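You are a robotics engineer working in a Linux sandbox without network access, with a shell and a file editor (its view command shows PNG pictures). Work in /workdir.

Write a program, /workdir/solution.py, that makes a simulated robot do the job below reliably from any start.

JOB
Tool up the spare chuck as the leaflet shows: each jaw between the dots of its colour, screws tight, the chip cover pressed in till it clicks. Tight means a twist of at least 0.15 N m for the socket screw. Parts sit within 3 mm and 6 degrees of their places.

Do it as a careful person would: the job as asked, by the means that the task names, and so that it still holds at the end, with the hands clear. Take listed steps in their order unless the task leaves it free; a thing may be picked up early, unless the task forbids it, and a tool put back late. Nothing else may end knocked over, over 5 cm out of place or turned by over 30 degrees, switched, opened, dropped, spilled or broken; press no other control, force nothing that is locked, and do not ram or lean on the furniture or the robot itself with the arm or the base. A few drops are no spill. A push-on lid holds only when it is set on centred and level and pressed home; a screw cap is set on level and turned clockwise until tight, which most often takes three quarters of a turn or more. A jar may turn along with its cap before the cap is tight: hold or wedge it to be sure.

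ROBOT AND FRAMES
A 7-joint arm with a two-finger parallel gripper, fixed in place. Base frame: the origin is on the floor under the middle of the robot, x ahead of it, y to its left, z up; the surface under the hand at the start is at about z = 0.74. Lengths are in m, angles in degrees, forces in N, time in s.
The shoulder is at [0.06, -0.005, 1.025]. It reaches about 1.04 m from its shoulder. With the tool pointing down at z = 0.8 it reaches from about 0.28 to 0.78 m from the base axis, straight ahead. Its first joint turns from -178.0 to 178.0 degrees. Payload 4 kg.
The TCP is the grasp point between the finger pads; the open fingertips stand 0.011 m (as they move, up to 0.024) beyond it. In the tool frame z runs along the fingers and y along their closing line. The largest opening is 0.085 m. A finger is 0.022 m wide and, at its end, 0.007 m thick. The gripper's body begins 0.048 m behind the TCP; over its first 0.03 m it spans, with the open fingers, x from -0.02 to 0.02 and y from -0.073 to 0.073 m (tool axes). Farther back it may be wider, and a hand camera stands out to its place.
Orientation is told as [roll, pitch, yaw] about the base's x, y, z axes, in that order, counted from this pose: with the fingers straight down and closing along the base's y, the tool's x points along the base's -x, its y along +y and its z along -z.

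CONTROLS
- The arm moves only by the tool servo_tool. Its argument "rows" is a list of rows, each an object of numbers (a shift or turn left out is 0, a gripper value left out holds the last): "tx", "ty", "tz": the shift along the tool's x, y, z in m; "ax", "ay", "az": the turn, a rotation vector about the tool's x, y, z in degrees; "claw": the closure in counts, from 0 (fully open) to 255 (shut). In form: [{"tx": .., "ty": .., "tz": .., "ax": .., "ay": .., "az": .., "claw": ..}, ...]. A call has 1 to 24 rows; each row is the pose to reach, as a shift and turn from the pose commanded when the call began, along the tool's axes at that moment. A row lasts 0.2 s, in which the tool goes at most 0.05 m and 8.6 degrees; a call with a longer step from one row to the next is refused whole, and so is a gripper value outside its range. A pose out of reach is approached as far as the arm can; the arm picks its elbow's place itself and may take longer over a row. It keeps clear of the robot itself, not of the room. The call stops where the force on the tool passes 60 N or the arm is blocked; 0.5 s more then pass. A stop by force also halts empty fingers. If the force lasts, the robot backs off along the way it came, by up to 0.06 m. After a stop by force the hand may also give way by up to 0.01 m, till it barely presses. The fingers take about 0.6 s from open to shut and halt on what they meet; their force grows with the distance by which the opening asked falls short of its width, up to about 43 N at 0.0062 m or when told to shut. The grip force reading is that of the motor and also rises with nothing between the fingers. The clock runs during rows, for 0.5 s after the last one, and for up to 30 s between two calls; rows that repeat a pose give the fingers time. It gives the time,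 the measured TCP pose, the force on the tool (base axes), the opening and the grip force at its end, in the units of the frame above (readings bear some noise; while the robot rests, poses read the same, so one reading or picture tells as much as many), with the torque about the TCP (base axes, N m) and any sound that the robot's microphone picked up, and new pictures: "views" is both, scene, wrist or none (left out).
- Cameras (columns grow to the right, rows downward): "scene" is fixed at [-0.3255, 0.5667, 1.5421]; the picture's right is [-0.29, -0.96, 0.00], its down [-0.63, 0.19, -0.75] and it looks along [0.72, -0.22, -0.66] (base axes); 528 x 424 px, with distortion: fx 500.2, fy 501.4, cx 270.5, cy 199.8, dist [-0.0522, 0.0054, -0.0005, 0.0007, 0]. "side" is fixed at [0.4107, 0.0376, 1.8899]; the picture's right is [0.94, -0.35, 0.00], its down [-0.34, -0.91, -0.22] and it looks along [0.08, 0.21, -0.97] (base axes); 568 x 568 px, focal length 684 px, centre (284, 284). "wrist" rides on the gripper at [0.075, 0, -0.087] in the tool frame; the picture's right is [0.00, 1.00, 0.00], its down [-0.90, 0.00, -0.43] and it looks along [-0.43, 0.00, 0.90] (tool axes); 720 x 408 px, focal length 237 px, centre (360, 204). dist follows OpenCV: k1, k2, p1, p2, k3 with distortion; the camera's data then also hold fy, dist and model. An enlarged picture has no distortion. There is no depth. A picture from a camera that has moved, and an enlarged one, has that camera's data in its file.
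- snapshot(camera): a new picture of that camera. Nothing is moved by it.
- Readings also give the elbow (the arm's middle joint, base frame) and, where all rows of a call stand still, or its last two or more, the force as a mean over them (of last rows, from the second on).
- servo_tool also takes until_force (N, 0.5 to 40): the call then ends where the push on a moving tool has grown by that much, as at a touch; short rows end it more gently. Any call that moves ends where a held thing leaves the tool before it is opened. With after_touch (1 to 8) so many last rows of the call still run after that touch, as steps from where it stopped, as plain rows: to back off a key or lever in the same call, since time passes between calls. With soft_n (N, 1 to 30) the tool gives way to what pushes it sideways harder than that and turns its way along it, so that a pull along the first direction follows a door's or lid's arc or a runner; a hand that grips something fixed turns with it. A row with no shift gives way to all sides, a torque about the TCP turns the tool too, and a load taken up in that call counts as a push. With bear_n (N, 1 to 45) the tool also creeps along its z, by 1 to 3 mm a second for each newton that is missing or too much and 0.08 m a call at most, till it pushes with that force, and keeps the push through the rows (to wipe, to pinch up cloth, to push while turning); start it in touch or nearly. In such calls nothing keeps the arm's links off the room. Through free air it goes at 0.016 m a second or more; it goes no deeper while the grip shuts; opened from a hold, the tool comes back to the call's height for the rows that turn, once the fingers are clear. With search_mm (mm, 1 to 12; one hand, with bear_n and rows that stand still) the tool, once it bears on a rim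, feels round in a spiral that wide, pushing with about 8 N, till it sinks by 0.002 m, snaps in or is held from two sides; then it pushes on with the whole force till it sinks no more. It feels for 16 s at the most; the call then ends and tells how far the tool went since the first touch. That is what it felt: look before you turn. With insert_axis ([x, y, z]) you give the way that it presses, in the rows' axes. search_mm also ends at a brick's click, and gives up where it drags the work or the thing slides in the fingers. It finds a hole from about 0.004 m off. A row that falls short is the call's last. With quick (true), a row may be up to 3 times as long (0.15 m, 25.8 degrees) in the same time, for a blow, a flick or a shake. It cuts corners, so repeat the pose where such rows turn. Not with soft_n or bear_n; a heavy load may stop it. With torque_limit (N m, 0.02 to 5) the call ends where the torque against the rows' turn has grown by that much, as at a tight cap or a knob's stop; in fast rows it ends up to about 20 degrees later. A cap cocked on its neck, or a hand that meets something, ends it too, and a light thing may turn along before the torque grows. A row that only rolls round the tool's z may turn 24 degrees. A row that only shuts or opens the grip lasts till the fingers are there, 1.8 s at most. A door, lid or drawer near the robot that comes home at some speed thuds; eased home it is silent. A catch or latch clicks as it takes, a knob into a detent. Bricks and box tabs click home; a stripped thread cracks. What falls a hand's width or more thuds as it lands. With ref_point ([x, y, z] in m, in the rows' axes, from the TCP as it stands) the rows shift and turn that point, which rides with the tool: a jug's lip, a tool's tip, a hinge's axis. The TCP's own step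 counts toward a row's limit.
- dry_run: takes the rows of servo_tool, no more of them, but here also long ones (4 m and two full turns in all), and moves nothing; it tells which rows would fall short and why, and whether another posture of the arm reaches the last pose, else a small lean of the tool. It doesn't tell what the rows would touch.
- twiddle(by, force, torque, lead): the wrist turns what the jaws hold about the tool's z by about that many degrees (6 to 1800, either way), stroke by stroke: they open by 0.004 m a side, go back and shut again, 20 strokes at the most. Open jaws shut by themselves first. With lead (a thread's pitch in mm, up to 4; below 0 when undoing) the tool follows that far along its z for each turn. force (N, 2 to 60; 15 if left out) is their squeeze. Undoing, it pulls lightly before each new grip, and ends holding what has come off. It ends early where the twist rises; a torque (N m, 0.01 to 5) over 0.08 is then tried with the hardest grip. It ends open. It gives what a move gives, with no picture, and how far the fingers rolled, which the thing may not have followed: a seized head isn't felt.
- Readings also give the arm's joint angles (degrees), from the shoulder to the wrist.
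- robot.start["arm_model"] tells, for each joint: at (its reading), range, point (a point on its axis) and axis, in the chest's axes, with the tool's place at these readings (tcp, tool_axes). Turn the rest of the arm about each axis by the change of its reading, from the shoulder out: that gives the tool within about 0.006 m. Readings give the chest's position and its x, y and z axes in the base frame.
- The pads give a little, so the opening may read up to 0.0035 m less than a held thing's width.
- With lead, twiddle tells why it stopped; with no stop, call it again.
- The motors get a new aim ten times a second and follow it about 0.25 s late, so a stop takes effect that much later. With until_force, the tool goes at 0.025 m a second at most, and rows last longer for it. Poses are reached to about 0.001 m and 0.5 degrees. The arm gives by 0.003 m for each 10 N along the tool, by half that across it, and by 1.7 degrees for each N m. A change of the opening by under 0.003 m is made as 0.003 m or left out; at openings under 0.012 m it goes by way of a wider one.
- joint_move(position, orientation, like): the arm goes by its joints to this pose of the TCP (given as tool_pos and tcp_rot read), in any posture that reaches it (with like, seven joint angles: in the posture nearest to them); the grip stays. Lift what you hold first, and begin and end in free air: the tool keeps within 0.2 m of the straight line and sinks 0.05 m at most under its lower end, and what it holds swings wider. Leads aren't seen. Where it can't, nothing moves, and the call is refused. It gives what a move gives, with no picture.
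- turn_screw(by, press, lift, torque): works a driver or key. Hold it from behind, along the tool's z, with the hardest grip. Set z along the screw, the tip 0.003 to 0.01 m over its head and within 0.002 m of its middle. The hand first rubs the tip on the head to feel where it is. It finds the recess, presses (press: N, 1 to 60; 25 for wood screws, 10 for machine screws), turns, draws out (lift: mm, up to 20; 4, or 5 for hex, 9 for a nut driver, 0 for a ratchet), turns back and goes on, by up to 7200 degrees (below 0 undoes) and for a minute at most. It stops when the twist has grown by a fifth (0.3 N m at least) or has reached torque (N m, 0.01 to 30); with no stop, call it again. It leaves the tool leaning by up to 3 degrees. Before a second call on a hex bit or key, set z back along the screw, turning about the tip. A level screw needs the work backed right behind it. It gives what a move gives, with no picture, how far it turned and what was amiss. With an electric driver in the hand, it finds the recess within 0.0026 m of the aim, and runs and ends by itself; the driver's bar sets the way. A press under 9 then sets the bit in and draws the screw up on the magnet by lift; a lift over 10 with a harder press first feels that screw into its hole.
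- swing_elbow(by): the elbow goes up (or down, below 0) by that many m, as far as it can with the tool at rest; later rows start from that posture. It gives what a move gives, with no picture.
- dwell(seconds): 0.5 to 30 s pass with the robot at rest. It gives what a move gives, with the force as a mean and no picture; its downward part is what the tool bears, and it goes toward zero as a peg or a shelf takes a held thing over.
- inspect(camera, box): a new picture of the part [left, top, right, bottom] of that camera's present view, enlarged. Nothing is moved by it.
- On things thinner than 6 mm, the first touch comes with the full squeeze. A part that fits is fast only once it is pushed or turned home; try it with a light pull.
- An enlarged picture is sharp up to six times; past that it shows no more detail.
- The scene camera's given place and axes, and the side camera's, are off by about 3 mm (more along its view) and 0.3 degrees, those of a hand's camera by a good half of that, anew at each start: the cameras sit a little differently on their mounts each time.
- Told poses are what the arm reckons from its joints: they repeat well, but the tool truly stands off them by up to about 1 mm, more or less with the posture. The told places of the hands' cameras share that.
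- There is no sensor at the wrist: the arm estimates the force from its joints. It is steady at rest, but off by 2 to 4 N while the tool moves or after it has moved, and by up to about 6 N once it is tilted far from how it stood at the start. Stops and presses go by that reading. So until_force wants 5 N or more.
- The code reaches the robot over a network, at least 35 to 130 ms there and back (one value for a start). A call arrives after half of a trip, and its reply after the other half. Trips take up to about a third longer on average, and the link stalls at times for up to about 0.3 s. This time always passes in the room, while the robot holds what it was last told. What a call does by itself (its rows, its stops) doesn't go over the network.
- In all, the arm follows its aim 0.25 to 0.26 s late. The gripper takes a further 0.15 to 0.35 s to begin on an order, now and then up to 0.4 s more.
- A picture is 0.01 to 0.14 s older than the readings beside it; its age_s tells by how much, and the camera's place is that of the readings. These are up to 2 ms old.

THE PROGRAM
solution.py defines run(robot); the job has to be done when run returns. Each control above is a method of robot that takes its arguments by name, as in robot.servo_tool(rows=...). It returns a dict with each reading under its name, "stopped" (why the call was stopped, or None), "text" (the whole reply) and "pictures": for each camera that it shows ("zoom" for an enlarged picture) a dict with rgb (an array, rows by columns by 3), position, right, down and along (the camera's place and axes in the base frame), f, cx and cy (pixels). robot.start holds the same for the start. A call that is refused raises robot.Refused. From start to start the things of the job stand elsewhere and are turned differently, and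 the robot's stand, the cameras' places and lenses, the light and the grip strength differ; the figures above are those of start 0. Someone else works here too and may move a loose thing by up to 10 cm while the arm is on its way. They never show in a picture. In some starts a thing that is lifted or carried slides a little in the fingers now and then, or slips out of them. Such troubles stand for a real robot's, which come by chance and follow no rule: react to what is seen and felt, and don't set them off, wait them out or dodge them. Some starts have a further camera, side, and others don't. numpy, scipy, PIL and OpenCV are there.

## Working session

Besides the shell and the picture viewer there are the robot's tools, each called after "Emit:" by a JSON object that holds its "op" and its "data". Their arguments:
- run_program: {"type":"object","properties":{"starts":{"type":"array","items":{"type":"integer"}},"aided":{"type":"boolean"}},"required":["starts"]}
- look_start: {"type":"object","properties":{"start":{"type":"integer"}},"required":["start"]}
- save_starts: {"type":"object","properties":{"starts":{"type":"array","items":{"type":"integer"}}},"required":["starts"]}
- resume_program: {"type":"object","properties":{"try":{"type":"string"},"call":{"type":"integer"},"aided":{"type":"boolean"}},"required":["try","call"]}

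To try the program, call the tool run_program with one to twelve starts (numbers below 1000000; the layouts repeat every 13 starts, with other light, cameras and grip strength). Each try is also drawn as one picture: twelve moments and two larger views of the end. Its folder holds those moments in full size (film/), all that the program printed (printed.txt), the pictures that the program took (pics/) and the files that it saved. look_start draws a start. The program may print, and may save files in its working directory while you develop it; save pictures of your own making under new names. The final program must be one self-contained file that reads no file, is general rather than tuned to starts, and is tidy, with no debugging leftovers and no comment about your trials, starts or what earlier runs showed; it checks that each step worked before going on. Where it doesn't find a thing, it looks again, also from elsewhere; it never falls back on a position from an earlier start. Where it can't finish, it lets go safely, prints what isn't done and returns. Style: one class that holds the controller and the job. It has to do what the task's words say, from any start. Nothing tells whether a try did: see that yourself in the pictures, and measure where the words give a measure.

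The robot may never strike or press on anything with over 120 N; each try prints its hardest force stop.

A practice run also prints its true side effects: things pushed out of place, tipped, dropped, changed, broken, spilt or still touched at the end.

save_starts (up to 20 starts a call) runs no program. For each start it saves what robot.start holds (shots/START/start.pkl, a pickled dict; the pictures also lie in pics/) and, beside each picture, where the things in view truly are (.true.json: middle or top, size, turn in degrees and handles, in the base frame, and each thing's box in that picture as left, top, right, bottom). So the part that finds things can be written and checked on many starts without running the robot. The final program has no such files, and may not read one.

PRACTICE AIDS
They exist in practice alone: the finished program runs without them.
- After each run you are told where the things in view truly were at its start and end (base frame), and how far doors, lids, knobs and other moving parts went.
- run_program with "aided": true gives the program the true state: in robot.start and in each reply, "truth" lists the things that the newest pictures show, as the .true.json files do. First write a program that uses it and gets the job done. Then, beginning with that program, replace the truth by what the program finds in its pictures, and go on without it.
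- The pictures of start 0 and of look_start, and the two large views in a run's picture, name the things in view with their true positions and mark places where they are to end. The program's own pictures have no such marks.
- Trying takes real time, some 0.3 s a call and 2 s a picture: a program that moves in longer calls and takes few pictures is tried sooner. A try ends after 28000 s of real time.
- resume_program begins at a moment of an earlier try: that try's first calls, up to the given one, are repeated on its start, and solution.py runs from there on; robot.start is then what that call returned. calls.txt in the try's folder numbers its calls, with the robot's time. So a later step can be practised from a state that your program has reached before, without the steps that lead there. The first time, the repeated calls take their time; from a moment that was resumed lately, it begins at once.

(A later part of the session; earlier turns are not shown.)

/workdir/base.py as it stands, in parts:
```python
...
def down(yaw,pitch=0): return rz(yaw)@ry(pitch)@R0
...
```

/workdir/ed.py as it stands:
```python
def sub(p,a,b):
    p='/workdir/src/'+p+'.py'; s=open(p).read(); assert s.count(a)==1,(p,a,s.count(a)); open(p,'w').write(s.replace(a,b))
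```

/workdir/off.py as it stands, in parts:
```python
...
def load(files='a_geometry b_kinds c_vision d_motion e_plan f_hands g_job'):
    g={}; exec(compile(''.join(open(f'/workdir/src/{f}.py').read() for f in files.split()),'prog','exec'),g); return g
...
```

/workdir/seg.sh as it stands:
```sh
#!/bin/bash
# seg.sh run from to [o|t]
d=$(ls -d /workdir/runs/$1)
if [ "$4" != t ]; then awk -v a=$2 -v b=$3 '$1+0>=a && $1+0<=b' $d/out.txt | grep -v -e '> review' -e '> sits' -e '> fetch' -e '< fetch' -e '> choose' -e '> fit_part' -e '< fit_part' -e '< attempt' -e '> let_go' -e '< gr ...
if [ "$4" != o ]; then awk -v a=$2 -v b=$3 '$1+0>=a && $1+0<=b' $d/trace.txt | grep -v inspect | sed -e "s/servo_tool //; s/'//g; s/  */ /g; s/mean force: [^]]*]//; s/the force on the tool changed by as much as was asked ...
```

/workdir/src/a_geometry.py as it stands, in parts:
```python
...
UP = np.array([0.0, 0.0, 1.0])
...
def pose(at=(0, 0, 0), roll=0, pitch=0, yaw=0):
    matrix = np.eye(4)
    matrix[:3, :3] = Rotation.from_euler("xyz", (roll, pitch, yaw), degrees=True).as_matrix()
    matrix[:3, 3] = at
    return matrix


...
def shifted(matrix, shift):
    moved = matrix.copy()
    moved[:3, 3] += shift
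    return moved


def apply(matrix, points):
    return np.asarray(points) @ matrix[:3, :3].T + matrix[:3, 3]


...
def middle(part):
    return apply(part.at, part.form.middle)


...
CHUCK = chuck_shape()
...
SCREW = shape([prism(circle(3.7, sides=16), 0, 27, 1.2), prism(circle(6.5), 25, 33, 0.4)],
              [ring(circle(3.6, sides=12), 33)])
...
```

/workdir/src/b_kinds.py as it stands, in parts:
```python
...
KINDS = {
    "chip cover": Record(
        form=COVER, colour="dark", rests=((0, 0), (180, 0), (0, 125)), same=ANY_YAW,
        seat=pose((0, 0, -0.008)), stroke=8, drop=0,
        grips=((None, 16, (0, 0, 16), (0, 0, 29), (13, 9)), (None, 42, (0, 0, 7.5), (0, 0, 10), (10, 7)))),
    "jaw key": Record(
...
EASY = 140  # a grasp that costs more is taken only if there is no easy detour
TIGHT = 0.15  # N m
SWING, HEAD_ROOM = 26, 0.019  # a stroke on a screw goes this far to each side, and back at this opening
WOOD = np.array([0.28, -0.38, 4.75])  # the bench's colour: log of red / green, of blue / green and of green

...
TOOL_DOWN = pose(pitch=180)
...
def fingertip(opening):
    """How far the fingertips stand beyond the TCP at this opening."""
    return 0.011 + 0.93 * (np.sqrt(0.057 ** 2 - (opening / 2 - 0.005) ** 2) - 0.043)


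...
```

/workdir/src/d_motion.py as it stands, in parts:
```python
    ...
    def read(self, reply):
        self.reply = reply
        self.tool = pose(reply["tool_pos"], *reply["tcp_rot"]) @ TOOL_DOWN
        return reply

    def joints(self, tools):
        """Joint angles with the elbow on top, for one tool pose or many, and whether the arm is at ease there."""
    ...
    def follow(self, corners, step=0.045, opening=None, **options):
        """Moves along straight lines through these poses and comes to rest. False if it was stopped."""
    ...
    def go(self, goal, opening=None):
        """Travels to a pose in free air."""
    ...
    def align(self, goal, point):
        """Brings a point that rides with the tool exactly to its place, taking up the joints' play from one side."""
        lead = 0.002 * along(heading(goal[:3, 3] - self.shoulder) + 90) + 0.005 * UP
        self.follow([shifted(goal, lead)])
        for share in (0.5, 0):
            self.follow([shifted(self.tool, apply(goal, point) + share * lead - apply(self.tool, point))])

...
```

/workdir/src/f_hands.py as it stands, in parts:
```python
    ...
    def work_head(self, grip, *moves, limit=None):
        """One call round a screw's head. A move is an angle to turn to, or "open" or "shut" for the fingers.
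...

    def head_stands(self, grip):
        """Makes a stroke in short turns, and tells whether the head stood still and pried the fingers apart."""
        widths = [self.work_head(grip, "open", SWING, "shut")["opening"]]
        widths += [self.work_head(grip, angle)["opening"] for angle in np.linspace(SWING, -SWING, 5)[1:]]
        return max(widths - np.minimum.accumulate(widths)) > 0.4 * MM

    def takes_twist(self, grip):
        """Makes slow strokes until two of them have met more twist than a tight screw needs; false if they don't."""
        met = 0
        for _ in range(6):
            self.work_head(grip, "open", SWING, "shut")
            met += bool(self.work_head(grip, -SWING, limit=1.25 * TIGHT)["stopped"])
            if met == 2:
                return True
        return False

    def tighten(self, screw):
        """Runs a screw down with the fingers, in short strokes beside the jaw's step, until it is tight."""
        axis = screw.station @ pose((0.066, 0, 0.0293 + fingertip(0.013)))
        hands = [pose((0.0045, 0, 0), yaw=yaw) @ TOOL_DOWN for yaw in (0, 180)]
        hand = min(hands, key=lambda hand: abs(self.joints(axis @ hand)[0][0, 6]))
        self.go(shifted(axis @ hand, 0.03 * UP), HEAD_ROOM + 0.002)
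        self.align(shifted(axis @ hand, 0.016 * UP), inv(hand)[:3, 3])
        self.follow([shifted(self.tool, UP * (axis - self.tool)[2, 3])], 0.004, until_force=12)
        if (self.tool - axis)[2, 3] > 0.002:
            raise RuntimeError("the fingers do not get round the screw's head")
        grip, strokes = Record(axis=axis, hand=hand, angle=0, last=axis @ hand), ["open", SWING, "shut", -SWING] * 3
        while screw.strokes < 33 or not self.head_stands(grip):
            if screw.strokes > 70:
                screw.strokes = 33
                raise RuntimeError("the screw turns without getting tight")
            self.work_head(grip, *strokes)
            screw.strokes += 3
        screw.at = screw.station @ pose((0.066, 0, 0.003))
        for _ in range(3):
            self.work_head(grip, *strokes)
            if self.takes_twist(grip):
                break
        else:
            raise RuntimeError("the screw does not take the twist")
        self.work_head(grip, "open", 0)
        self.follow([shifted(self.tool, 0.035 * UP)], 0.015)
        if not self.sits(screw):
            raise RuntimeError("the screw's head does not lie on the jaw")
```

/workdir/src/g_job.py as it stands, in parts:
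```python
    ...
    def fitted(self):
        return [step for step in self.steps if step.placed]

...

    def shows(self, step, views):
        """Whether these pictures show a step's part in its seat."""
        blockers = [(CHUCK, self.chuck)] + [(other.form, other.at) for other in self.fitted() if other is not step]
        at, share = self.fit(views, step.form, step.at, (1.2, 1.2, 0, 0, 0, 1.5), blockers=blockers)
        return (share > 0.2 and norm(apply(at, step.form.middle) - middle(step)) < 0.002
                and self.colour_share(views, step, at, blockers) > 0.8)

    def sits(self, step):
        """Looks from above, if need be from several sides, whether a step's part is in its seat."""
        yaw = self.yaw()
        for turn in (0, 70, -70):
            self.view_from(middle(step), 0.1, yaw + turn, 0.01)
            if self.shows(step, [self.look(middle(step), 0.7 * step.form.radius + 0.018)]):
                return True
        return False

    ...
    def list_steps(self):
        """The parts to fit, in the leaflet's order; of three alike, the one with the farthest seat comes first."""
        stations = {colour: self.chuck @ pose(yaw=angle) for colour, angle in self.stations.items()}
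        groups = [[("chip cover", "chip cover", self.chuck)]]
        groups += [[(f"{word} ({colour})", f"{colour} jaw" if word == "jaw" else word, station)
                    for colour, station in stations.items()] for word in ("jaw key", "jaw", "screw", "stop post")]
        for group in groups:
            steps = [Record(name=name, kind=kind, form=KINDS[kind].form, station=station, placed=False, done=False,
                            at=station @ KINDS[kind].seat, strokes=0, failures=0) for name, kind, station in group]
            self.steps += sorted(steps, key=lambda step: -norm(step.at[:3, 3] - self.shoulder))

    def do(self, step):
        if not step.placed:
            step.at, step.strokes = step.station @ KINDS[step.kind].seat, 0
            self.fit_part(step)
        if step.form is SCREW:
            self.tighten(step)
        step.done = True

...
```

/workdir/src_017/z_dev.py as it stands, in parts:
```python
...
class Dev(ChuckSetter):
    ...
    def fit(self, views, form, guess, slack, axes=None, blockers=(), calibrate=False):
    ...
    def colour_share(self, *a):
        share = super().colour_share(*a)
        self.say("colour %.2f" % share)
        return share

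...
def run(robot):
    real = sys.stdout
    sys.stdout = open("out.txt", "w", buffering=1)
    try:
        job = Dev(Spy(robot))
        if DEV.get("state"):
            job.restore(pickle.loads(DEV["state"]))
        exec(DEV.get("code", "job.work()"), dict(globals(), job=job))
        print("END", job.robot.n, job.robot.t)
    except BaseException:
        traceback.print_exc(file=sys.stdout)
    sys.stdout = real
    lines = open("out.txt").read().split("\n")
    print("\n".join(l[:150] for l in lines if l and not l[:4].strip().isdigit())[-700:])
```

```bash
cd /workdir && cp -r src src_020 && cat > e3.py <<'EOF'
from ed import sub
s=open('src/f_hands.py').read()
a=s.index('    def head_stands'); b=s.index('    def takes_twist')
open('src/f_hands.py','w').write(s[:a]+s[b:])
s=open('src/f_hands.py').read()
a=s.index('        grip, strokes = Record(axis'); 
s=s[:a]+'''        grip = Record(axis=axis, hand=hand, angle=0, last=axis @ hand)
        for strokes in range(3, 55, 3):
            self.work_head(grip, *["open", SWING, "shut", -SWING] * 3)
            if strokes > 40 and self.takes_twist(grip):
                break
        else:
            raise RuntimeError("the screw turns without getting tight")
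        self.work_head(grip, "open", 0)
        self.follow([shifted(self.tool, 0.035 * UP)], 0.015)
        if not self.sits(screw, [THREAD]):
            raise RuntimeError("the screw's head does not lie on the jaw")
'''
open('src/f_hands.py','w').write(s)
sub('g_job','''    def shows(self, step, views):
        """Whether these pictures show a step's part in its seat."""
        blockers = [(CHUCK, self.chuck)] + [(other.form, other.at) for other in self.fitted() if other is not step]
        at, share = self.fit(views, step.form, step.at, (1.2, 1.2, 0, 0, 0, 1.5), blockers=blockers)
        return (share > 0.2 and norm(apply(at, step.form.middle) - middle(step)) < 0.002
                and self.colour_share(views, step, at, blockers) > 0.8)

    def sits(self, step):
''','''    def shows(self, step, views, depths=None):
        """Whether these pictures show a step's part in its seat; a screw may be just entered or run down."""
        blockers = [(CHUCK, self.chuck)] + [(other.form, other.at) for other in self.fitted() if other is not step]
        for depth in depths or ([0, THREAD] if step.form is SCREW else [0]):
            seat = shifted(step.at, -depth * UP)
            at, share = self.fit(views, step.form, seat, (1.2, 1.2, 0, 0, 0, 1.5), blockers=blockers)
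            if (share > 0.2 and norm(apply(at - seat, step.form.middle)) < 0.002
                    and self.colour_share(views, step, at, blockers) > 0.8):
                return True
        return False

    def sits(self, step, depths=None):
''')
sub('g_job','0.7 * step.form.radius + 0.018)]):','0.7 * step.form.radius + 0.018)], depths):')
sub('g_job','strokes=0, ','')
sub('g_job','''            step.at, step.strokes = step.station @ KINDS[step.kind].seat, 0
''','')
sub('b_kinds','TIGHT = 0.15  # N m\n','TIGHT = 0.15  # N m\nTHREAD = 0.0065  # how far a screw runs down\n')
EOF
python3 e3.py && cat > c2.py <<'EOF'
screw = next(s for s in job.steps if not s.done)
screw.placed = True
axis = screw.station @ pose((0.066, 0, 0.0293 + fingertip(0.013)))
hands = [pose((0.0045, 0, 0), yaw=yaw) @ TOOL_DOWN for yaw in (0, 180)]
hand = min([(abs(job.joints(axis @ h)[0][0, 6]), i) for i, h in enumerate(hands)])[1]
hand = hands[hand]
job.go(shifted(axis @ hand, 0.03 * UP), HEAD_ROOM + 0.002)
job.align(shifted(axis @ hand, 0.016 * UP), inv(hand)[:3, 3])
job.follow([shifted(job.tool, UP * (axis - job.tool)[2, 3])], 0.004, until_force=12)
grip = Record(axis=axis, hand=hand, angle=0, last=axis @ hand)
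res = ""
for k in range(54):
    job.work_head(grip, "open", SWING, "shut")
    r = job.work_head(grip, -SWING, limit=1.25 * TIGHT)
    res += "%s%d " % ("S" if r["stopped"] else "-", grip.angle)
print("RES", res)
EOF
cat build.py | grep -n exec; grep -n "exec(" src/z_dev.py; sed -i 's/exec(DEV.get("code", "job.work()"), dict(globals(), job=job))/exec(DEV.get("code", "job.work()"), dict(globals(), job=job))/' src/z_dev.py; grep -n "> tighten" runs/020_start203/out.txt; ls runs/020_start203; head -5 runs/020_start203/calls.txt; python3 build.py dev codefile=c2.py state=runs/020_start203:226
```

```text
24:    compile(src,'s','exec'); open('/workdir/solution.py','w').write(src); print(len(src.split('\n')),'lines')
168:        exec(DEV.get("code", "job.work()"), dict(globals(), job=job))
220: 226  342.5    > tighten screw (red)
589: 999 1815.7    > tighten screw (red)
626:1061 2002.0    > tighten screw (yellow)
calls.txt
film
film.png
out.txt
ov
pics
printed.txt
solution.py
states.pkl
trace.txt
views.pkl
1 4.8 s servo_tool
2 9.0 s servo_tool
3 9.1 s inspect
4 11.0 s servo_tool
5 11.1 s inspect
1671 lines
```

Emit:
{"op": "resume_program", "data": {"try": "020_start203", "call": 226, "aided": true}}

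```text
start 203: the program ran to its end; ended at 684 s after 113 calls; force stops 0; side effects: red top jaw is still touched; jaw screw is still touched; picture: runs/021_start203/film.png
truly, at the start (base frame, m): jaw key middle [0.663, -0.09, 0.748], turned 62.0 degrees; top jaw middle [0.587, -0.005, 0.758], turned 27.0 degrees; stop post middle [0.483, -0.439, 0.765], turned -172.0 degrees; jaw key middle [0.731, -0.107, 0.748], turned 82.0 degrees; top jaw middle [0.667, 0.001, 0.758], turned -6.0 degrees; stop post middle [0.496, -0.533, 0.765], turned 114.0 degrees; jaw key middle [0.798, -0.145, 0.748], turned 124.0 degrees; top jaw middle [0.724, 0.085, 0.758], turned -157.0 degrees; stop post middle [0.526, -0.177, 0.765], turned 173.0 degrees; socket screw middle [0.513, -0.352, 0.745], turned 176.0 degrees; socket screw middle [0.572, -0.453, 0.762], turned -91.0 degrees; socket screw middle [0.572, -0.505, 0.762], turned -91.0 degrees; chip cover middle [0.624, 0.078, 0.755], turned -61.0 degrees
truly, at the end (base frame, m): jaw key middle [0.64, -0.235, 0.821], turned 60.0 degrees; top jaw middle [0.713, -0.2, 0.838], turned 1.0 degrees; stop post middle [0.483, -0.439, 0.765], turned -172.0 degrees; jaw key middle [0.7, -0.2, 0.821], turned 0.0 degrees; top jaw middle [0.634, -0.154, 0.838], turned 120.0 degrees; stop post middle [0.496, -0.533, 0.765], turned 114.0 degrees; jaw key middle [0.64, -0.165, 0.821], turned 120.0 degrees; top jaw middle [0.634, -0.246, 0.838], turned -120.0 degrees; stop post middle [0.526, -0.177, 0.765], turned 173.0 degrees; socket screw middle [0.513, -0.352, 0.745], turned 176.0 degrees; socket screw middle [0.726, -0.2, 0.829], turned 167.0 degrees; socket screw middle [0.572, -0.505, 0.762],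 turned -91.0 degrees; chip cover middle [0.66, -0.2, 0.817], turned -77.0 degrees; t-handle hex key middle [0.737, -0.359, 0.803], turned -122.0 degrees; hex key holder middle [0.737, -0.359, 0.76], turned -122.0 degrees; leaflet middle [0.984, -0.136, 0.873], turned -94.0 degrees
RES --26 --26 --26 S13 S13 --26 S9 --26 S14 --26 S7 --26 --26 --26 S8 --26 --26 --26 --26 --26 --26 --26 S-25 S0 --26 --26 --26 --26 S5 S12 --26 --26 
END 339 684.1
```

```bash
cd /workdir && grep RES runs/021_start203/out.txt; W=190 ./seg.sh 021_start203 232 275 t
```

```text
RES --26 --26 --26 S13 S13 --26 S9 --26 S14 --26 S7 --26 --26 --26 S8 --26 --26 --26 --26 --26 --26 --26 S-25 S0 --26 --26 --26 --26 S5 S12 --26 --26 --26 --26 S6 --26 --26 --26 S-14 --26 S5 --26 --26 --26 S3 S-2 S2 S11 S23 S16 S16 S16 S2 --26 
232 {rows: 4, quick: True} t 350.6 [ 0.7299 -0.198 0.8622] [ 0.1 0. -153.8] F [0.7, 0.4, -0.2] Tz 0.01 op 0.0128 g 34.9 q [-20 67 -17 28 16 86 38]
233 {rows: 18, torque_limit: 0.1875} t 354.8 [ 0.73 -0.2021 0.862 ] [ 0. 0. 153.9] F [1.4, 1.3, -0.7] Tz 0.03 op 0.0128 g 35.1 q [-19 67 -10 27 9 86 -12]
234 {rows: 5, quick: True} t 357.4 [ 0.7298 -0.1982 0.8625] [ -0.1 0.1 -153.9] F [0.2, 0.2, -0.1] Tz 0.0 op 0.0128 g 34.8 q [-24 70 -43 27 40 89 32]
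235 {rows: 18, torque_limit: 0.1875} t 362.0 [ 0.7299 -0.2017 0.8623] [ 0. 0. 153.9] F [1.3, 0.5, -1.8] Tz 0.06 op 0.0128 g 34.7 q [-23 69 -35 26 33 89 -18]
236 {rows: 5, quick: True} t 364.7 [ 0.7294 -0.198 0.8623] [ 0.1 0. -154.1] F [2.2, -1.8, 0.3] Tz -0.07 op 0.0128 g 34.7 q [-24 70 -43 27 40 89 32]
237 {rows: 18, torque_limit: 0.1875} t 370.5 [ 0.7295 -0.2018 0.8623] [ 0. -0.1 154.3] F [-0.9, 2.4, -1.0] Tz 0.12 op 0.0128 g 35.3 q [-24 70 -39 26 37 89 -18]
238 {rows: 5, quick: True} t 373.2 [ 0.7299 -0.1981 0.8623] [ 0.2 0.1 -154.1] F [2.3, -1.3, -0.2] Tz -0.05 op 0.0128 g 35.1 q [-25 70 -46 28 43 90 31]
239 {rows: 18, torque_limit: 0.1875} t 375.2 [ 0.73 -0.1987 0.8623] [ 0. 0.1 -166.2] F [-1.0, -2.3, -0.8] Tz 0.1 op 0.0128 g 35.3 STOP stopped in row 6: the torque grew by the amount asked; 
240 {rows: 3, quick: True} t 376.6 [ 0.7303 -0.1979 0.8627] [ 0. 0.2 -154.1] F [-1.2, 1.8, 0.4] Tz -0.13 op 0.0128 g 34.7 q [-25 70 -45 27 42 90 32]
241 {rows: 18, torque_limit: 0.1875} t 378.5 [ 0.7303 -0.1989 0.8626] [ 0. 0.2 -166.4] F [0.7, -0.6, 0.8] Tz 0.07 op 0.0128 g 34.7 STOP stopped in row 5: the torque grew by the amount asked;
242 {rows: 3, quick: True} t 379.9 [ 0.7301 -0.1982 0.8625] [ 0. 0.2 -154. ] F [1.4, 0.0, 0.3] Tz 0.04 op 0.0128 g 34.5 q [-24 70 -44 27 41 89 32]
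243 {rows: 18, torque_limit: 0.1875} t 384.1 [ 0.7301 -0.2019 0.8623] [ 0. 0. 153.9] F [0.5, 1.2, -0.3] Tz -0.03 op 0.0128 g 34.5 q [-24 70 -40 26 37 89 -18]
244 {rows: 5, quick: True} t 386.8 [ 0.7301 -0.1978 0.8623] [ 0. 0.1 -154. ] F [1.4, -0.6, -0.4] Tz -0.16 op 0.0128 g 34.4 q [-25 71 -47 27 43 90 32]
245 {rows: 18, torque_limit: 0.1875} t 389.3 [ 0.7308 -0.1992 0.8623] [ 0. 0.1 -170.9] F [0.9, 0.1, 0.8] Tz -0.07 op 0.0128 g 34.6 STOP stopped in row 7: the torque grew by the amount asked;
246 {rows: 3, quick: True} t 390.7 [ 0.7295 -0.1983 0.8622] [ 0.1 0. -154.2] F [1.5, 0.5, -0.9] Tz -0.08 op 0.0128 g 34.7 q [-25 70 -45 27 42 90 32]
247 {rows: 18, torque_limit: 0.1875} t 396.5 [ 0.7299 -0.2017 0.8624] [ 0.1 0. 154.1] F [1.4, -0.8, -0.7] Tz -0.01 op 0.0128 g 34.9 q [-24 70 -41 26 38 90 -19]
248 {rows: 5, quick: True} t 399.4 [ 0.7301 -0.1979 0.8623] [ 0.1 0. -154.2] F [2.4, -2.1, -1.6] Tz -0.09 op 0.0128 g 34.9 q [-25 71 -48 27 45 90 31]
249 {rows: 18, torque_limit: 0.1875} t 401.2 [ 0.7304 -0.1989 0.8622] [ 0.1 0. -166.1] F [1.0, -0.1, -1.6] Tz 0.03 op 0.0128 g 35.1 STOP stopped in row 6: the torque grew by the amount asked
250 {rows: 3, quick: True} t 402.6 [ 0.7302 -0.1977 0.8625] [ 0.2 0. -154.1] F [-0.1, -0.9, 0.0] Tz 0.02 op 0.0128 g 35.1 q [-25 71 -47 27 44 90 31]
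251 {rows: 18, torque_limit: 0.1875} t 407.2 [ 0.7304 -0.2019 0.8621] [ 0.1 0. 153.7] F [2.9, 1.7, 0.3] Tz 0.03 op 0.0128 g 34.9 q [-24 70 -40 26 37 89 -19]
252 {rows: 5, quick: True} t 409.9 [ 0.7298 -0.198 0.8626] [ 0.2 0.1 -154. ] F [1.7, -1.3, 0.0] Tz -0.17 op 0.0128 g 34.5 q [-25 71 -48 27 45 90 31]
253 {rows: 18, torque_limit: 0.1875} t 412.7 [ 0.7303 -0.1994 0.8626] [ -0.1 0. -173.1] F [-0.2, 1.2, 1.4] Tz 0.08 op 0.0128 g 34.6 STOP stopped in row 8: the torque grew by the amount asked
254 {rows: 3, quick: True} t 414.2 [ 0.7306 -0.1979 0.8624] [ -0.1 0.1 -154.1] F [0.8, 0.6, 0.9] Tz 0.09 op 0.0128 g 34.7 q [-25 71 -47 27 43 90 32]
255 {rows: 18, torque_limit: 0.1875} t 418.4 [ 0.7303 -0.202 0.8622] [ 0. 0. 154.] F [0.9, 1.4, -0.3] Tz 0.01 op 0.0128 g 34.8 q [-24 71 -43 26 40 90 -19]
256 {rows: 5, quick: True} t 421.1 [ 0.7296 -0.198 0.8623] [ -0.1 -0.1 -153.9] F [-1.1, -0.3, 0.7] Tz 0.0 op 0.0128 g 35.4 q [-25 71 -50 26 46 91 31]
257 {rows: 18, torque_limit: 0.1875} t 425.7 [ 0.7295 -0.2018 0.8623] [ -0.1 -0.2 154.2] F [-0.2, 3.3, 1.0] Tz -0.14 op 0.0128 g 34.5 q [-24 71 -46 25 42 91 -19]
258 {rows: 5, quick: True} t 428.2 [ 0.7301 -0.198 0.8623] [ 0. -0.1 -154. ] F [0.5, -0.1, 0.1] Tz -0.01 op 0.0128 g 34.5 q [-25 72 -51 26 48 91 31]
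259 {rows: 18, torque_limit: 0.1875} t 433.1 [ 0.7301 -0.202 0.8622] [ 0. 0. 154.1] F [1.0, -0.3, -0.4] Tz -0.01 op 0.0128 g 34.8 q [-25 71 -47 26 44 90 -20]
260 {rows: 5, quick: True} t 435.6 [ 0.7301 -0.1981 0.8623] [ 0. 0. -154.] F [-0.5, -2.5, -0.2] Tz -0.14 op 0.0128 g 35.4 q [-25 72 -53 26 49 91 30]
261 {rows: 18, torque_limit: 0.1875} t 438.1 [ 0.7304 -0.1991 0.8622] [ -0.1 0. -171.2] F [0.2, 0.2, -0.3] Tz -0.03 op 0.0128 g 34.5 STOP stopped in row 7: the torque grew by the amount aske
262 {rows: 3, quick: True} t 439.6 [ 0.7303 -0.1979 0.8625] [ -0.1 0. -153.9] F [1.0, -0.9, -0.2] Tz 0.01 op 0.0128 g 35.0 q [-26 72 -54 26 51 92 30]
263 {rows: 18, torque_limit: 0.1875} t 443.8 [ 0.7302 -0.2022 0.8624] [ -0.1 -0.2 154. ] F [-0.8, 0.5, -1.0] Tz -0.01 op 0.0128 g 35.0 q [-25 72 -50 25 47 91 -20]
264 {rows: 5, quick: True} t 446.5 [ 0.7297 -0.198 0.8625] [ 0. 0. -154.1] F [1.1, -1.0, 0.5] Tz 0.08 op 0.0128 g 35.0 q [-26 72 -57 27 53 92 30]
265 {rows: 18, torque_limit: 0.1875} t 450.6 [ 0.7298 -0.2015 0.8624] [ 0. -0.1 154.1] F [-3.4, 3.2, 0.1] Tz 0.03 op 0.0128 g 34.8 q [-25 72 -53 26 49 92 -21]
266 {rows: 5, quick: True} t 453.3 [ 0.7298 -0.1982 0.8625] [ 0.1 0. -153.9] F [-0.2, 0.9, -0.3] Tz -0.01 op 0.0128 g 34.8 q [-26 73 -58 27 54 92 30]
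267 {rows: 18, torque_limit: 0.1875} t 457.5 [ 0.7299 -0.2018 0.8622] [ -0.1 0. 153.9] F [-0.1, 1.5, -0.2] Tz -0.05 op 0.0128 g 34.0 q [-26 72 -54 26 50 92 -21]
268 {rows: 5, quick: True} t 460.2 [ 0.7297 -0.1982 0.8622] [ 0.1 -0.1 -153.9] F [-0.5, 0.9, -0.2] Tz 0.11 op 0.0128 g 35.1 q [-26 73 -59 27 56 92 29]
269 {rows: 18, torque_limit: 0.1875} t 464.5 [ 0.7299 -0.2016 0.8622] [ 0. -0.1 154.3] F [-0.5, 1.2, 0.2] Tz 0.04 op 0.0128 g 35.2 q [-26 73 -56 26 52 92 -21]
270 {rows: 5, quick: True} t 467.0 [ 0.7299 -0.198 0.8625] [ 0.1 0. -153.8] F [-1.5, -0.9, -0.5] Tz 0.02 op 0.0128 g 34.5 q [-26 73 -61 27 57 93 29]
271 {rows: 18, torque_limit: 0.1875} t 471.2 [ 0.7299 -0.202 0.8621] [ -0.1 -0.1 154.2] F [-0.9, 2.0, -1.1] Tz -0.06 op 0.0128 g 34.8 q [-26 73 -58 26 54 92 -21]
272 {rows: 5, quick: True} t 473.9 [ 0.7305 -0.1979 0.8624] [ 0.1 0.1 -154.1] F [2.7, -2.1, -1.2] Tz 0.05 op 0.0128 g 35.3 q [-26 74 -63 27 59 93 28]
273 {rows: 18, torque_limit: 0.1875} t 478.9 [ 0.7303 -0.2021 0.8623] [ 0.1 0.3 153.9] F [0.8, -0.2, 0.2] Tz 0.0 op 0.0128 g 35.1 q [-26 73 -60 27 56 92 -22]
274 {rows: 5, quick: True} t 481.8 [ 0.7298 -0.198 0.8624] [ 0.3 0.2 -154.3] F [-0.1, -3.0, -1.5] Tz 0.07 op 0.0128 g 35.6 q [-27 74 -65 28 61 93 28]
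275 {rows: 18, torque_limit: 0.1875} t 486.0 [ 0.7299 -0.2019 0.8622] [ 0. 0. 154.] F [-0.2, 1.4, -0.3] Tz -0.08 op 0.0128 g 34.6 q [-26 74 -62 26 58 93 -22]
```

```bash
cd /workdir && W=110 ./seg.sh 021_start203 300 340 t | sed -e 's/torque_limit/tl/' | cut -c1-140; W=130 ./seg.sh 020_start203 243 262 t
```

```text
300 {rows: 5, quick: True} t 572.9 [ 0.7301 -0.198 0.8622] [ 0. 0. -154.3] F [0.4, 0.3, -0.5] Tz -0.04 op 0.01
301 {rows: 18, tl: 0.1875} t 575.1 [ 0.7305 -0.1994 0.8622] [ 0. 0. -173.3] F [-0.3, 0.4, -2.1] Tz 0
302 {rows: 3, quick: True} t 576.9 [ 0.73 -0.1979 0.8624] [ 0. 0.1 -153.9] F [0.5, -0.6, -0.2] Tz -0.02 op 0.0
303 {rows: 18, tl: 0.1875} t 581.5 [ 0.7302 -0.202 0.8624] [ 0. 0.1 154.1] F [0.4, -0.3, -0.9] Tz 0.
304 {rows: 5, quick: True} t 584.1 [ 0.7296 -0.1981 0.8623] [ 0.1 0.1 -153.9] F [0.9, -0.2, 0.1] Tz -0.08 op 0
305 {rows: 18, tl: 0.1875} t 590.3 [ 0.7299 -0.2018 0.8621] [ 0. 0. 154.2] F [-1.2, 1.2, -0.5] Tz -0
306 {rows: 5, quick: True} t 593.1 [ 0.7297 -0.1981 0.8625] [ 0.2 -0.1 -153.9] F [-0.2, -1.7, 0.5] Tz 0.05 op 
307 {rows: 18, tl: 0.1875} t 597.3 [ 0.7297 -0.2019 0.862 ] [ 0. 0. 154.3] F [-1.2, 1.2, -1.8] Tz -0
308 {rows: 5, quick: True} t 600.4 [ 0.7295 -0.198 0.8624] [ 0. 0. -153.9] F [1.5, 0.0, -0.5] Tz -0.18 op 0.01
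309 {rows: 18, tl: 0.1875} t 606.5 [ 0.7299 -0.201 0.8623] [ 0. 0. 165.5] F [-0.3, 2.3, -0.1] Tz -0.
310 {rows: 5, quick: True} t 608.8 [ 0.7299 -0.1979 0.8626] [ 0. 0. -154.2] F [-0.3, -1.1, -0.5] Tz -0.03 op 0
311 {rows: 18, tl: 0.1875} t 613.4 [ 0.73 -0.2017 0.8623] [ 0. -0.1 153.8] F [0.1, 1.6, 0.6] Tz -0.0
312 {rows: 5, quick: True} t 616.1 [ 0.7301 -0.198 0.8622] [ 0.1 -0.1 -154.2] F [0.6, -0.9, 1.2] Tz -0.16 op 0
313 {rows: 18, tl: 0.1875} t 618.8 [ 0.7303 -0.1993 0.8623] [ 0.1 0. -174.8] F [1.1, 1.2, -0.4] Tz 0
314 {rows: 4, quick: True} t 620.4 [ 0.7301 -0.198 0.8624] [ 0.1 0. -154.1] F [-0.1, 0.9, 0.3] Tz -0.01 op 0.0
315 {rows: 18, tl: 0.1875} t 625.0 [ 0.7302 -0.2024 0.8621] [ 0. 0. 154.2] F [1.4, 2.4, -0.9] Tz -0.
316 {rows: 5, quick: True} t 627.5 [ 0.73 -0.1979 0.8625] [ 0.1 0. -154. ] F [0.0, 0.0, -1.0] Tz 0.05 op 0.012
317 {rows: 18, tl: 0.1875} t 631.7 [ 0.7302 -0.202 0.8623] [ 0. 0. 153.9] F [-0.6, 2.3, -1.1] Tz -0.
318 {rows: 5, quick: True} t 634.4 [ 0.7301 -0.198 0.8625] [ -0.1 0. -153.9] F [1.6, 1.0, -1.1] Tz -0.1 op 0.0
319 {rows: 18, tl: 0.1875} t 640.1 [ 0.7299 -0.2019 0.8625] [ -0.1 -0.1 154. ] F [0.3, 0.0, -1.3] Tz
320 {rows: 5, quick: True} t 642.9 [ 0.73 -0.1981 0.8625] [ -0.1 -0.2 -153.9] F [-1.2, -0.7, 0.6] Tz -0.15 op 
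321 {rows: 18, tl: 0.1875} t 646.1 [ 0.7305 -0.1996 0.8624] [ -0.1 -0.1 -176.3] F [0.1, 1.3, 1.6] Tz
322 {rows: 4, quick: True} t 647.7 [ 0.7299 -0.1981 0.8624] [ -0.1 -0.1 -153.9] F [0.3, -0.2, 0.0] Tz -0.06 op
323 {rows: 18, tl: 0.1875} t 651.8 [ 0.7299 -0.2004 0.8623] [ -0.1 0. 177.3] F [-1.7, 2.2, 1.0] Tz 0
324 {rows: 4, quick: True} t 653.5 [ 0.7299 -0.1981 0.8624] [ 0.1 0. -154.3] F [0.3, 0.4, 1.3] Tz 0.04 op 0.01
325 {rows: 18, tl: 0.1875} t 656.1 [ 0.7302 -0.1997 0.8621] [ 0. 0. -177.9] F [2.1, 0.4, -0.2] Tz -0
326 {rows: 4, quick: True} t 658.4 [ 0.7301 -0.1979 0.8625] [ -0.1 0.1 -153.9] F [2.0, 0.0, 0.3] Tz -0.04 op 0
327 {rows: 18, tl: 0.1875} t 660.4 [ 0.7304 -0.1992 0.8623] [ 0. 0. -168.8] F [0.2, 0.6, -0.2] Tz -0
328 {rows: 3, quick: True} t 662.0 [ 0.7302 -0.1978 0.8629] [ 0.1 0.1 -153.9] F [-0.1, -2.9, 1.7] Tz -0.12 op 
329 {rows: 18, tl: 0.1875} t 663.1 [ 0.7302 -0.1978 0.8632] [ 0.1 0.1 -156.4] F [0.3, 0.3, 0.8] Tz -
330 {rows: 3, quick: True} t 664.5 [ 0.7303 -0.1977 0.8629] [ 0.1 0.1 -154.2] F [1.4, 0.4, 3.2] Tz -0.12 op 0.
331 {rows: 18, tl: 0.1875} t 666.5 [ 0.7307 -0.1984 0.8632] [ 0. 0.1 -163.6] F [1.0, -0.7, 0.2] Tz -
332 {rows: 3, quick: True} t 667.9 [ 0.7304 -0.1978 0.8641] [ 0.1 0.3 -154.4] F [3.5, -0.2, 3.3] Tz -0.16 op 0
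333 {rows: 18, tl: 0.1875} t 669.7 [ 0.7305 -0.1987 0.8646] [ 0.1 0.3 -163.9] F [1.0, -0.1, 0.5] Tz 
334 {rows: 3, quick: True} t 671.1 [ 0.7302 -0.1978 0.8629] [ 0.1 -0.1 -154.4] F [0.3, -0.7, 4.5] Tz -0.07 op 
335 {rows: 18, tl: 0.1875} t 673.1 [ 0.7303 -0.1985 0.8635] [ 0.6 -0.1 -164. ] F [1.1, 0.7, 2.4] Tz 
336 {rows: 3, quick: True} t 674.5 [ 0.7302 -0.1979 0.8624] [ -0.1 0. -154.3] F [-0.7, -0.5, -0.3] Tz 0.05 op 
337 {rows: 18, tl: 0.1875} t 677.5 [ 0.7309 -0.2 0.8622] [ 0. 0.1 -177.9] F [1.4, 0.9, 0.2] Tz -0.05
338 {rows: 4, quick: True} t 679.1 [ 0.7303 -0.1977 0.8624] [ 0.1 0. -154. ] F [1.4, 0.1, -0.4] Tz 0.15 op 0.0
339 {rows: 18, tl: 0.1875} t 684.1 [ 0.7296 -0.2017 0.8623] [ 0. 0. 154.3] F [-0.4, 0.7, -1.2] Tz -0
243 {rows: 5, quick: True} t 445.2 [ 0.7296 -0.198 0.8623] [ 0. 0.2 -154.2] F [2.4, -1.5, -0.6] Tz 0.11 op 0.0128 g 34.4 q [-20 67
244 {rows: 1, quick: True} t 446.0 [ 0.7301 -0.1989 0.8624] [ -0.1 0.3 -167.1] F [0.8, -1.4, 2.7] Tz 0.04 op 0.0128 g 34.6 q [-18 
245 {rows: 1, quick: True} t 446.8 [ 0.7302 -0.2 0.8622] [ -0.2 0.3 179.7] F [0.3, -0.3, -0.6] Tz -0.09 op 0.0128 g 34.6 q [-16 66
246 {rows: 1, quick: True} t 447.6 [ 0.7302 -0.2012 0.8623] [ -0.2 0.2 167. ] F [1.6, -1.3, 0.8] Tz -0.05 op 0.0128 g 34.8 q [-14 
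247 {rows: 1, quick: True} t 448.4 [ 0.7299 -0.202 0.8622] [ -0.2 0.2 153.8] F [0.5, -1.9, 0.4] Tz -0.04 op 0.0128 g 34.5 q [-12 6
248 {rows: 24, quick: True} t 456.4 [ 0.7305 -0.2026 0.8623] [ -0.4 0.3 154. ] F [4.0, -1.6, -1.7] Tz 0.11 op 0.0128 g 34.9 q [-12
249 {rows: 5, quick: True} t 459.0 [ 0.7305 -0.198 0.8622] [ 0.2 0.2 -154.1] F [1.9, -2.4, 1.7] Tz -0.02 op 0.0131 g 34.7 q [-20 6
250 {rows: 1, quick: True} t 459.8 [ 0.7303 -0.1991 0.8623] [ 0. 0.2 -167.2] F [1.6, -1.3, 0.2] Tz 0.13 op 0.0128 g 35.2 q [-18 66
251 {rows: 1, quick: True} t 460.6 [ 0.7307 -0.2002 0.8624] [ 0. 0.2 -179.8] F [2.4, -0.6, -0.7] Tz 0.31 op 0.0128 g 34.9 q [-16 6
252 {rows: 1, quick: True} t 461.4 [ 0.7308 -0.2013 0.8623] [ 0. 0.2 167. ] F [0.8, -2.5, -0.3] Tz 0.01 op 0.0131 g 35.4 q [-14 66
253 {rows: 1, quick: True} t 462.2 [ 0.7303 -0.2025 0.8624] [ -0.1 0.3 154.1] F [3.4, -0.7, 0.2] Tz 0.05 op 0.0128 g 34.5 q [-12 6
254 {rows: 24, quick: True} t 470.9 [ 0.7318 -0.2031 0.8623] [ -0.3 0.5 153.8] F [4.5, -1.6, -0.7] Tz -0.04 op 0.0128 g 34.2 q [-1
255 {rows: 5, quick: True} t 473.8 [ 0.7304 -0.1976 0.8622] [ 0.2 0.1 -154.2] F [2.4, -2.2, -0.5] Tz 0.16 op 0.0128 g 35.0 q [-19 
256 {rows: 1, quick: True} t 474.8 [ 0.7305 -0.1991 0.8625] [ 0.1 0.4 -167. ] F [0.8, -0.5, 0.9] Tz 0.03 op 0.0131 g 34.7 q [-17 6
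257 {rows: 1, quick: True} t 475.7 [ 0.7309 -0.2 0.8623] [ 0. 0.3 -179.8] F [0.4, -0.8, 0.6] Tz 0.22 op 0.0128 g 34.7 q [-15 66 7 
258 {rows: 1, quick: True} t 476.5 [ 0.7311 -0.2013 0.8624] [ 0. 0.2 167. ] F [1.8, 0.0, 1.3] Tz -0.04 op 0.0131 g 34.2 q [-13 66 
259 {rows: 1, quick: True} t 477.3 [ 0.7306 -0.2024 0.8624] [ 0. 0.3 153.9] F [3.9, -0.5, -0.4] Tz 0.06 op 0.0128 g 34.9 q [-11 67
260 {rows: 24, quick: True} t 485.8 [ 0.7315 -0.2028 0.8624] [ -0.2 0.4 153.6] F [3.2, 0.2, 2.4] Tz 0.0 op 0.0128 g 34.7 q [-11 67
261 {rows: 5, quick: True} t 488.3 [ 0.7301 -0.1979 0.8622] [ 0.1 0.1 -154.2] F [2.5, -0.1, -0.2] Tz 0.06 op 0.0128 g 35.0 q [-19 
262 {rows: 1, quick: True} t 489.1 [ 0.7307 -0.199 0.8624] [ -0.1 0.2 -166.9] F [0.3, -1.0, -1.1] Tz 0.03 op 0.0131 g 35.0 q [-17 
```

```bash
cd /workdir && awk '$1>=232' runs/021_start203/trace.txt | grep -o ' op [0-9.]*' | awk '{printf "%d ", $2*10000-100+0.5}'; echo; awk '$1>=232' runs/021_start203/trace.txt | grep torque_limit | grep -o 'Tz [-0-9.]*' | awk '{printf "%s ", $2}'; echo; for r in 200 205 207; do n=$(grep "> tighten" runs/020_start$r/out.txt | awk '{print $1}'); for k in $n; do awk -v a=$((k+5)) -v b=$((k+36)) '$1>=a && $1<=b' runs/020_start$r/trace.txt | grep -o ' op [0-9.]*' | awk '{printf "%d ", $2*10000-100+0.5}'; echo; done; done; python3 - <<'EOF'
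import json,glob
f=sorted(glob.glob('/workdir/shots/0/pics/*.true.json'))[0]
d=json.load(open(f)); 
for t in (d if isinstance(d,list) else d.get('things',d)): 
    if 'screw' in str(t): print(t)
EOF
```

```text
28 28 28 28 28 28 28 28 28 28 28 28 28 28 28 28 28 28 28 28 28 28 28 28 28 28 28 28 28 28 28 28 28 28 28 28 28 28 28 28 28 28 28 28 28 28 28 28 28 28 28 28 28 28 31 31 28 28 28 28 28 28 31 31 31 31 28 28 28 28 31 31 28 28 28 28 31 31 28 28 28 28 28 28 28 28 31 31 31 31 28 28 28 28 31 28 31 21 31 15 21 15 28 15 28 28 28 28 
0.03 0.06 0.12 0.1 0.07 -0.03 -0.07 -0.01 0.03 0.03 0.08 0.01 -0.14 -0.01 -0.03 -0.01 0.03 -0.05 0.04 -0.06 0.0 -0.08 0.04 0.14 0.03 0.04 0.03 -0.08 0.08 0.1 -0.14 0.11 0.1 0.09 0.08 0.01 -0.16 -0.13 -0.01 -0.02 0.02 -0.03 -0.07 -0.22 -0.08 0.04 -0.11 -0.11 -0.12 -0.06 -0.1 -0.18 -0.05 -0.03 
108 27 27 27 27 27 33 27 27 27 16 16 16 16 12 12 12 16 23 33 33 23 16 16 23 16 23 23 23 23 92 92 
112 27 27 33 27 27 27 33 33 27 27 12 16 16 16 12 12 23 16 20 27 33 27 27 20 12 20 20 89 89 89 748 
116 27 27 27 27 27 33 33 27 27 27 33 27 27 27 27 27 23 27 33 27 16 23 23 27 16 27 20 89 89 89 752 
111 27 27 27 27 32 27 27 27 32 32 13 15 15 15 13 13 32 32 27 15 25 27 27 32 15 32 15 87 87 752 -99 
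109 109 27 27 27 27 32 27 27 27 32 32 15 15 15 15 15 15 27 32 27 15 20 27 27 32 27 32 15 32 15 97 
109 109 109 27 27 27 27 27 27 32 32 27 15 15 13 13 13 13 13 20 15 25 32 32 25 25 15 15 15 15 97 97 
113 29 25 29 29 33 29 29 29 33 33 33 33 33 33 33 33 18 25 33 33 25 18 18 25 10 22 25 29 29 86 86 
113 113 29 29 29 29 33 29 29 29 29 33 33 33 33 33 33 33 18 29 29 33 29 33 33 29 29 33 29 33 18 29 
109 25 29 33 33 29 29 29 33 33 29 29 29 29 29 29 29 33 33 29 18 25 33 33 33 29 33 29 33 22 33 22 
{'name': 'socket screw', 'centre': [0.395, 0.216, 0.745], 'size': [0.013, 0.013, 0.033], 'yaw': 88.0, 'tilt': 82, 'foot_top_z': [0.737, 0.754], 'box': [322, 232, 337, 240]}
{'name': 'socket screw', 'centre': [0.484, 0.232, 0.745], 'size': [0.013, 0.013, 0.033], 'yaw': -83.0, 'tilt': 82, 'foot_top_z': [0.737, 0.754], 'box': [301, 210, 315, 217]}
{'name': 'socket screw', 'centre': [0.626, 0.057, 0.762], 'size': [0.013, 0.013, 0.033], 'yaw': -45.0, 'tilt': 0, 'foot_top_z': [0.746, 0.779], 'box': [351, 153, 357, 161]}
```

```bash
cd /workdir && cat > c3.py <<'EOF'
screw = next(s for s in job.steps if not s.done)
screw.placed = True
axis = screw.station @ pose((0.066, 0, 0.0293 + fingertip(0.013)))
hands = [pose((0.0045, 0, 0), yaw=yaw) @ TOOL_DOWN for yaw in (0, 180)]
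hand = min([(abs(job.joints(axis @ h)[0][0, 6]), i) for i, h in enumerate(hands)])[1]
hand = hands[hand]
job.go(shifted(axis @ hand, 0.03 * UP), HEAD_ROOM + 0.002)
job.align(shifted(axis @ hand, 0.016 * UP), inv(hand)[:3, 3])
job.follow([shifted(job.tool, UP * (axis - job.tool)[2, 3])], 0.004, until_force=12)
grip = Record(axis=axis, hand=hand, angle=0, last=axis @ hand)
log = []
for k in range(62):
    fine = 18 <= k < 28 or k >= 32
    rows = [job.work_head(grip, "open", SWING, "shut")]
    for angle in np.linspace(SWING, -SWING, 14 if fine else 2)[1:]:
        rows.append(job.work_head(grip, angle))
    yaw = None
    if k >= 30 and k % 2 == 0 or k in (0, 1, 2):
        job.robot.inspect(camera="wrist", box=[300, 200, 420, 268])
        for t in job.robot.truth:
            if "screw" in t["name"] and norm(np.array(t["centre"][:2]) - axis[:2, 3]) < 0.01:
                yaw = (t["yaw"], t["centre"][2])
    log.append((k, yaw, np.array([[r["opening"], r["grip_force"], r["ft_torque"][2], *r["wrist_force"]] for r in rows])))
import pickle
pickle.dump(log, open("log.pkl", "wb"))
EOF
sed -i 's/log.append((k, yaw, np.array(\[\[r/log.append((k, yaw, np.array([[r/' c3.py; grep -n "> tighten" runs/020_start211/out.txt; python3 build.py dev codefile=c3.py state=runs/020_start211:192; ls start0/pics; ls pics | head -30
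```

```text
186: 192  268.3    > tighten screw (red)
221: 250  431.8    > tighten screw (yellow)
284: 342  664.5    > tighten screw (blue)
1671 lines
000_scene.json
000_scene.png
000_side.json
000_side.png
000_wrist.json
000_wrist.png
m.png
s101.png
s102.png
s103.png
s104.png
s105.png
s106.png
s107.png
s108.png
s109.png
s110.png
s111.png
s112.png
tmp.png
```

Emit:
{"op": "resume_program", "data": {"try": "020_start211", "call": 192, "aided": true}}

```text
start 211: the program ran to its end; ended at 764 s after 507 calls; force stops 0; side effects: jaw screw is still touched; picture: runs/022_start211/film.png
truly, at the start (base frame, m): jaw key middle [0.506, 0.49, 0.748], turned 124.0 degrees; top jaw middle [0.282, 0.429, 0.758], turned 65.0 degrees; stop post middle [0.687, -0.012, 0.765], turned 11.0 degrees; jaw key middle [0.334, 0.458, 0.748], turned 116.0 degrees; top jaw middle [0.27, 0.502, 0.758], turned 39.0 degrees; stop post middle [0.578, 0.046, 0.765], turned -7.0 degrees; jaw key middle [0.323, 0.307, 0.748], turned -28.0 degrees; top jaw middle [0.199, 0.543, 0.758], turned -102.0 degrees; stop post middle [0.595, -0.033, 0.765], turned 122.0 degrees; socket screw middle [0.449, 0.189, 0.745], turned 82.0 degrees; socket screw middle [0.607, 0.112, 0.762], turned -51.0 degrees; socket screw middle [0.64, 0.071, 0.762], turned -51.0 degrees; chip cover middle [0.436, 0.528, 0.755], turned -46.0 degrees; chuck parts holder middle [0.63, 0.131, 0.75], turned -51.0 degrees; t-handle hex key middle [0.73, 0.323, 0.803], turned -43.0 degrees
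truly, at the end (base frame, m): jaw key middle [0.512, 0.322, 0.821], turned 105.0 degrees; top jaw middle [0.54, 0.398, 0.838], turned 45.0 degrees; stop post middle [0.687, -0.012, 0.765], turned 11.0 degrees; jaw key middle [0.463, 0.371, 0.821], turned 165.0 degrees; top jaw middle [0.451, 0.374, 0.838], turned 165.0 degrees; stop post middle [0.578, 0.046, 0.765], turned -7.0 degrees; jaw key middle [0.53, 0.389, 0.821], turned -135.0 degrees; top jaw middle [0.516, 0.309, 0.838], turned -75.0 degrees; stop post middle [0.595, -0.033, 0.765], turned 122.0 degrees; socket screw middle [0.449, 0.189, 0.745], turned 82.0 degrees; socket screw middle [0.549, 0.407, 0.829], turned 172.0 degrees; socket screw middle [0.64, 0.071, 0.762], turned -51.0 degrees; chip cover middle [0.502, 0.361, 0.817], turned -61.0 degrees; t-handle hex key middle [0.73, 0.323, 0.803], turned -43.0 degrees; hex key holder middle [0.73, 0.323, 0.76], turned -43.0 degrees; leaflet middle [0.613, 0.646, 0.873], turned -62.0 degrees
Traceback (most recent call last):
  File "solution.py", line 1664, in run
    exec(DEV.get("code", "job.work()"), dict(globals(), job=job))
    ~~~~^^^^^^^^^^^^^^^^^^^^^^^^^^^^^^^^^^^^^^^^^^^^^^^^^^^^^^^^^
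  File "<string>", line 16, in <module>
  File "solution.py", line 1311, in work_head
    raise RuntimeError("turning was stopped: " + stopped)
RuntimeError: turning was stopped: stopped in row 1: the held thing left the tool; the commanded pose is now the measured one
```

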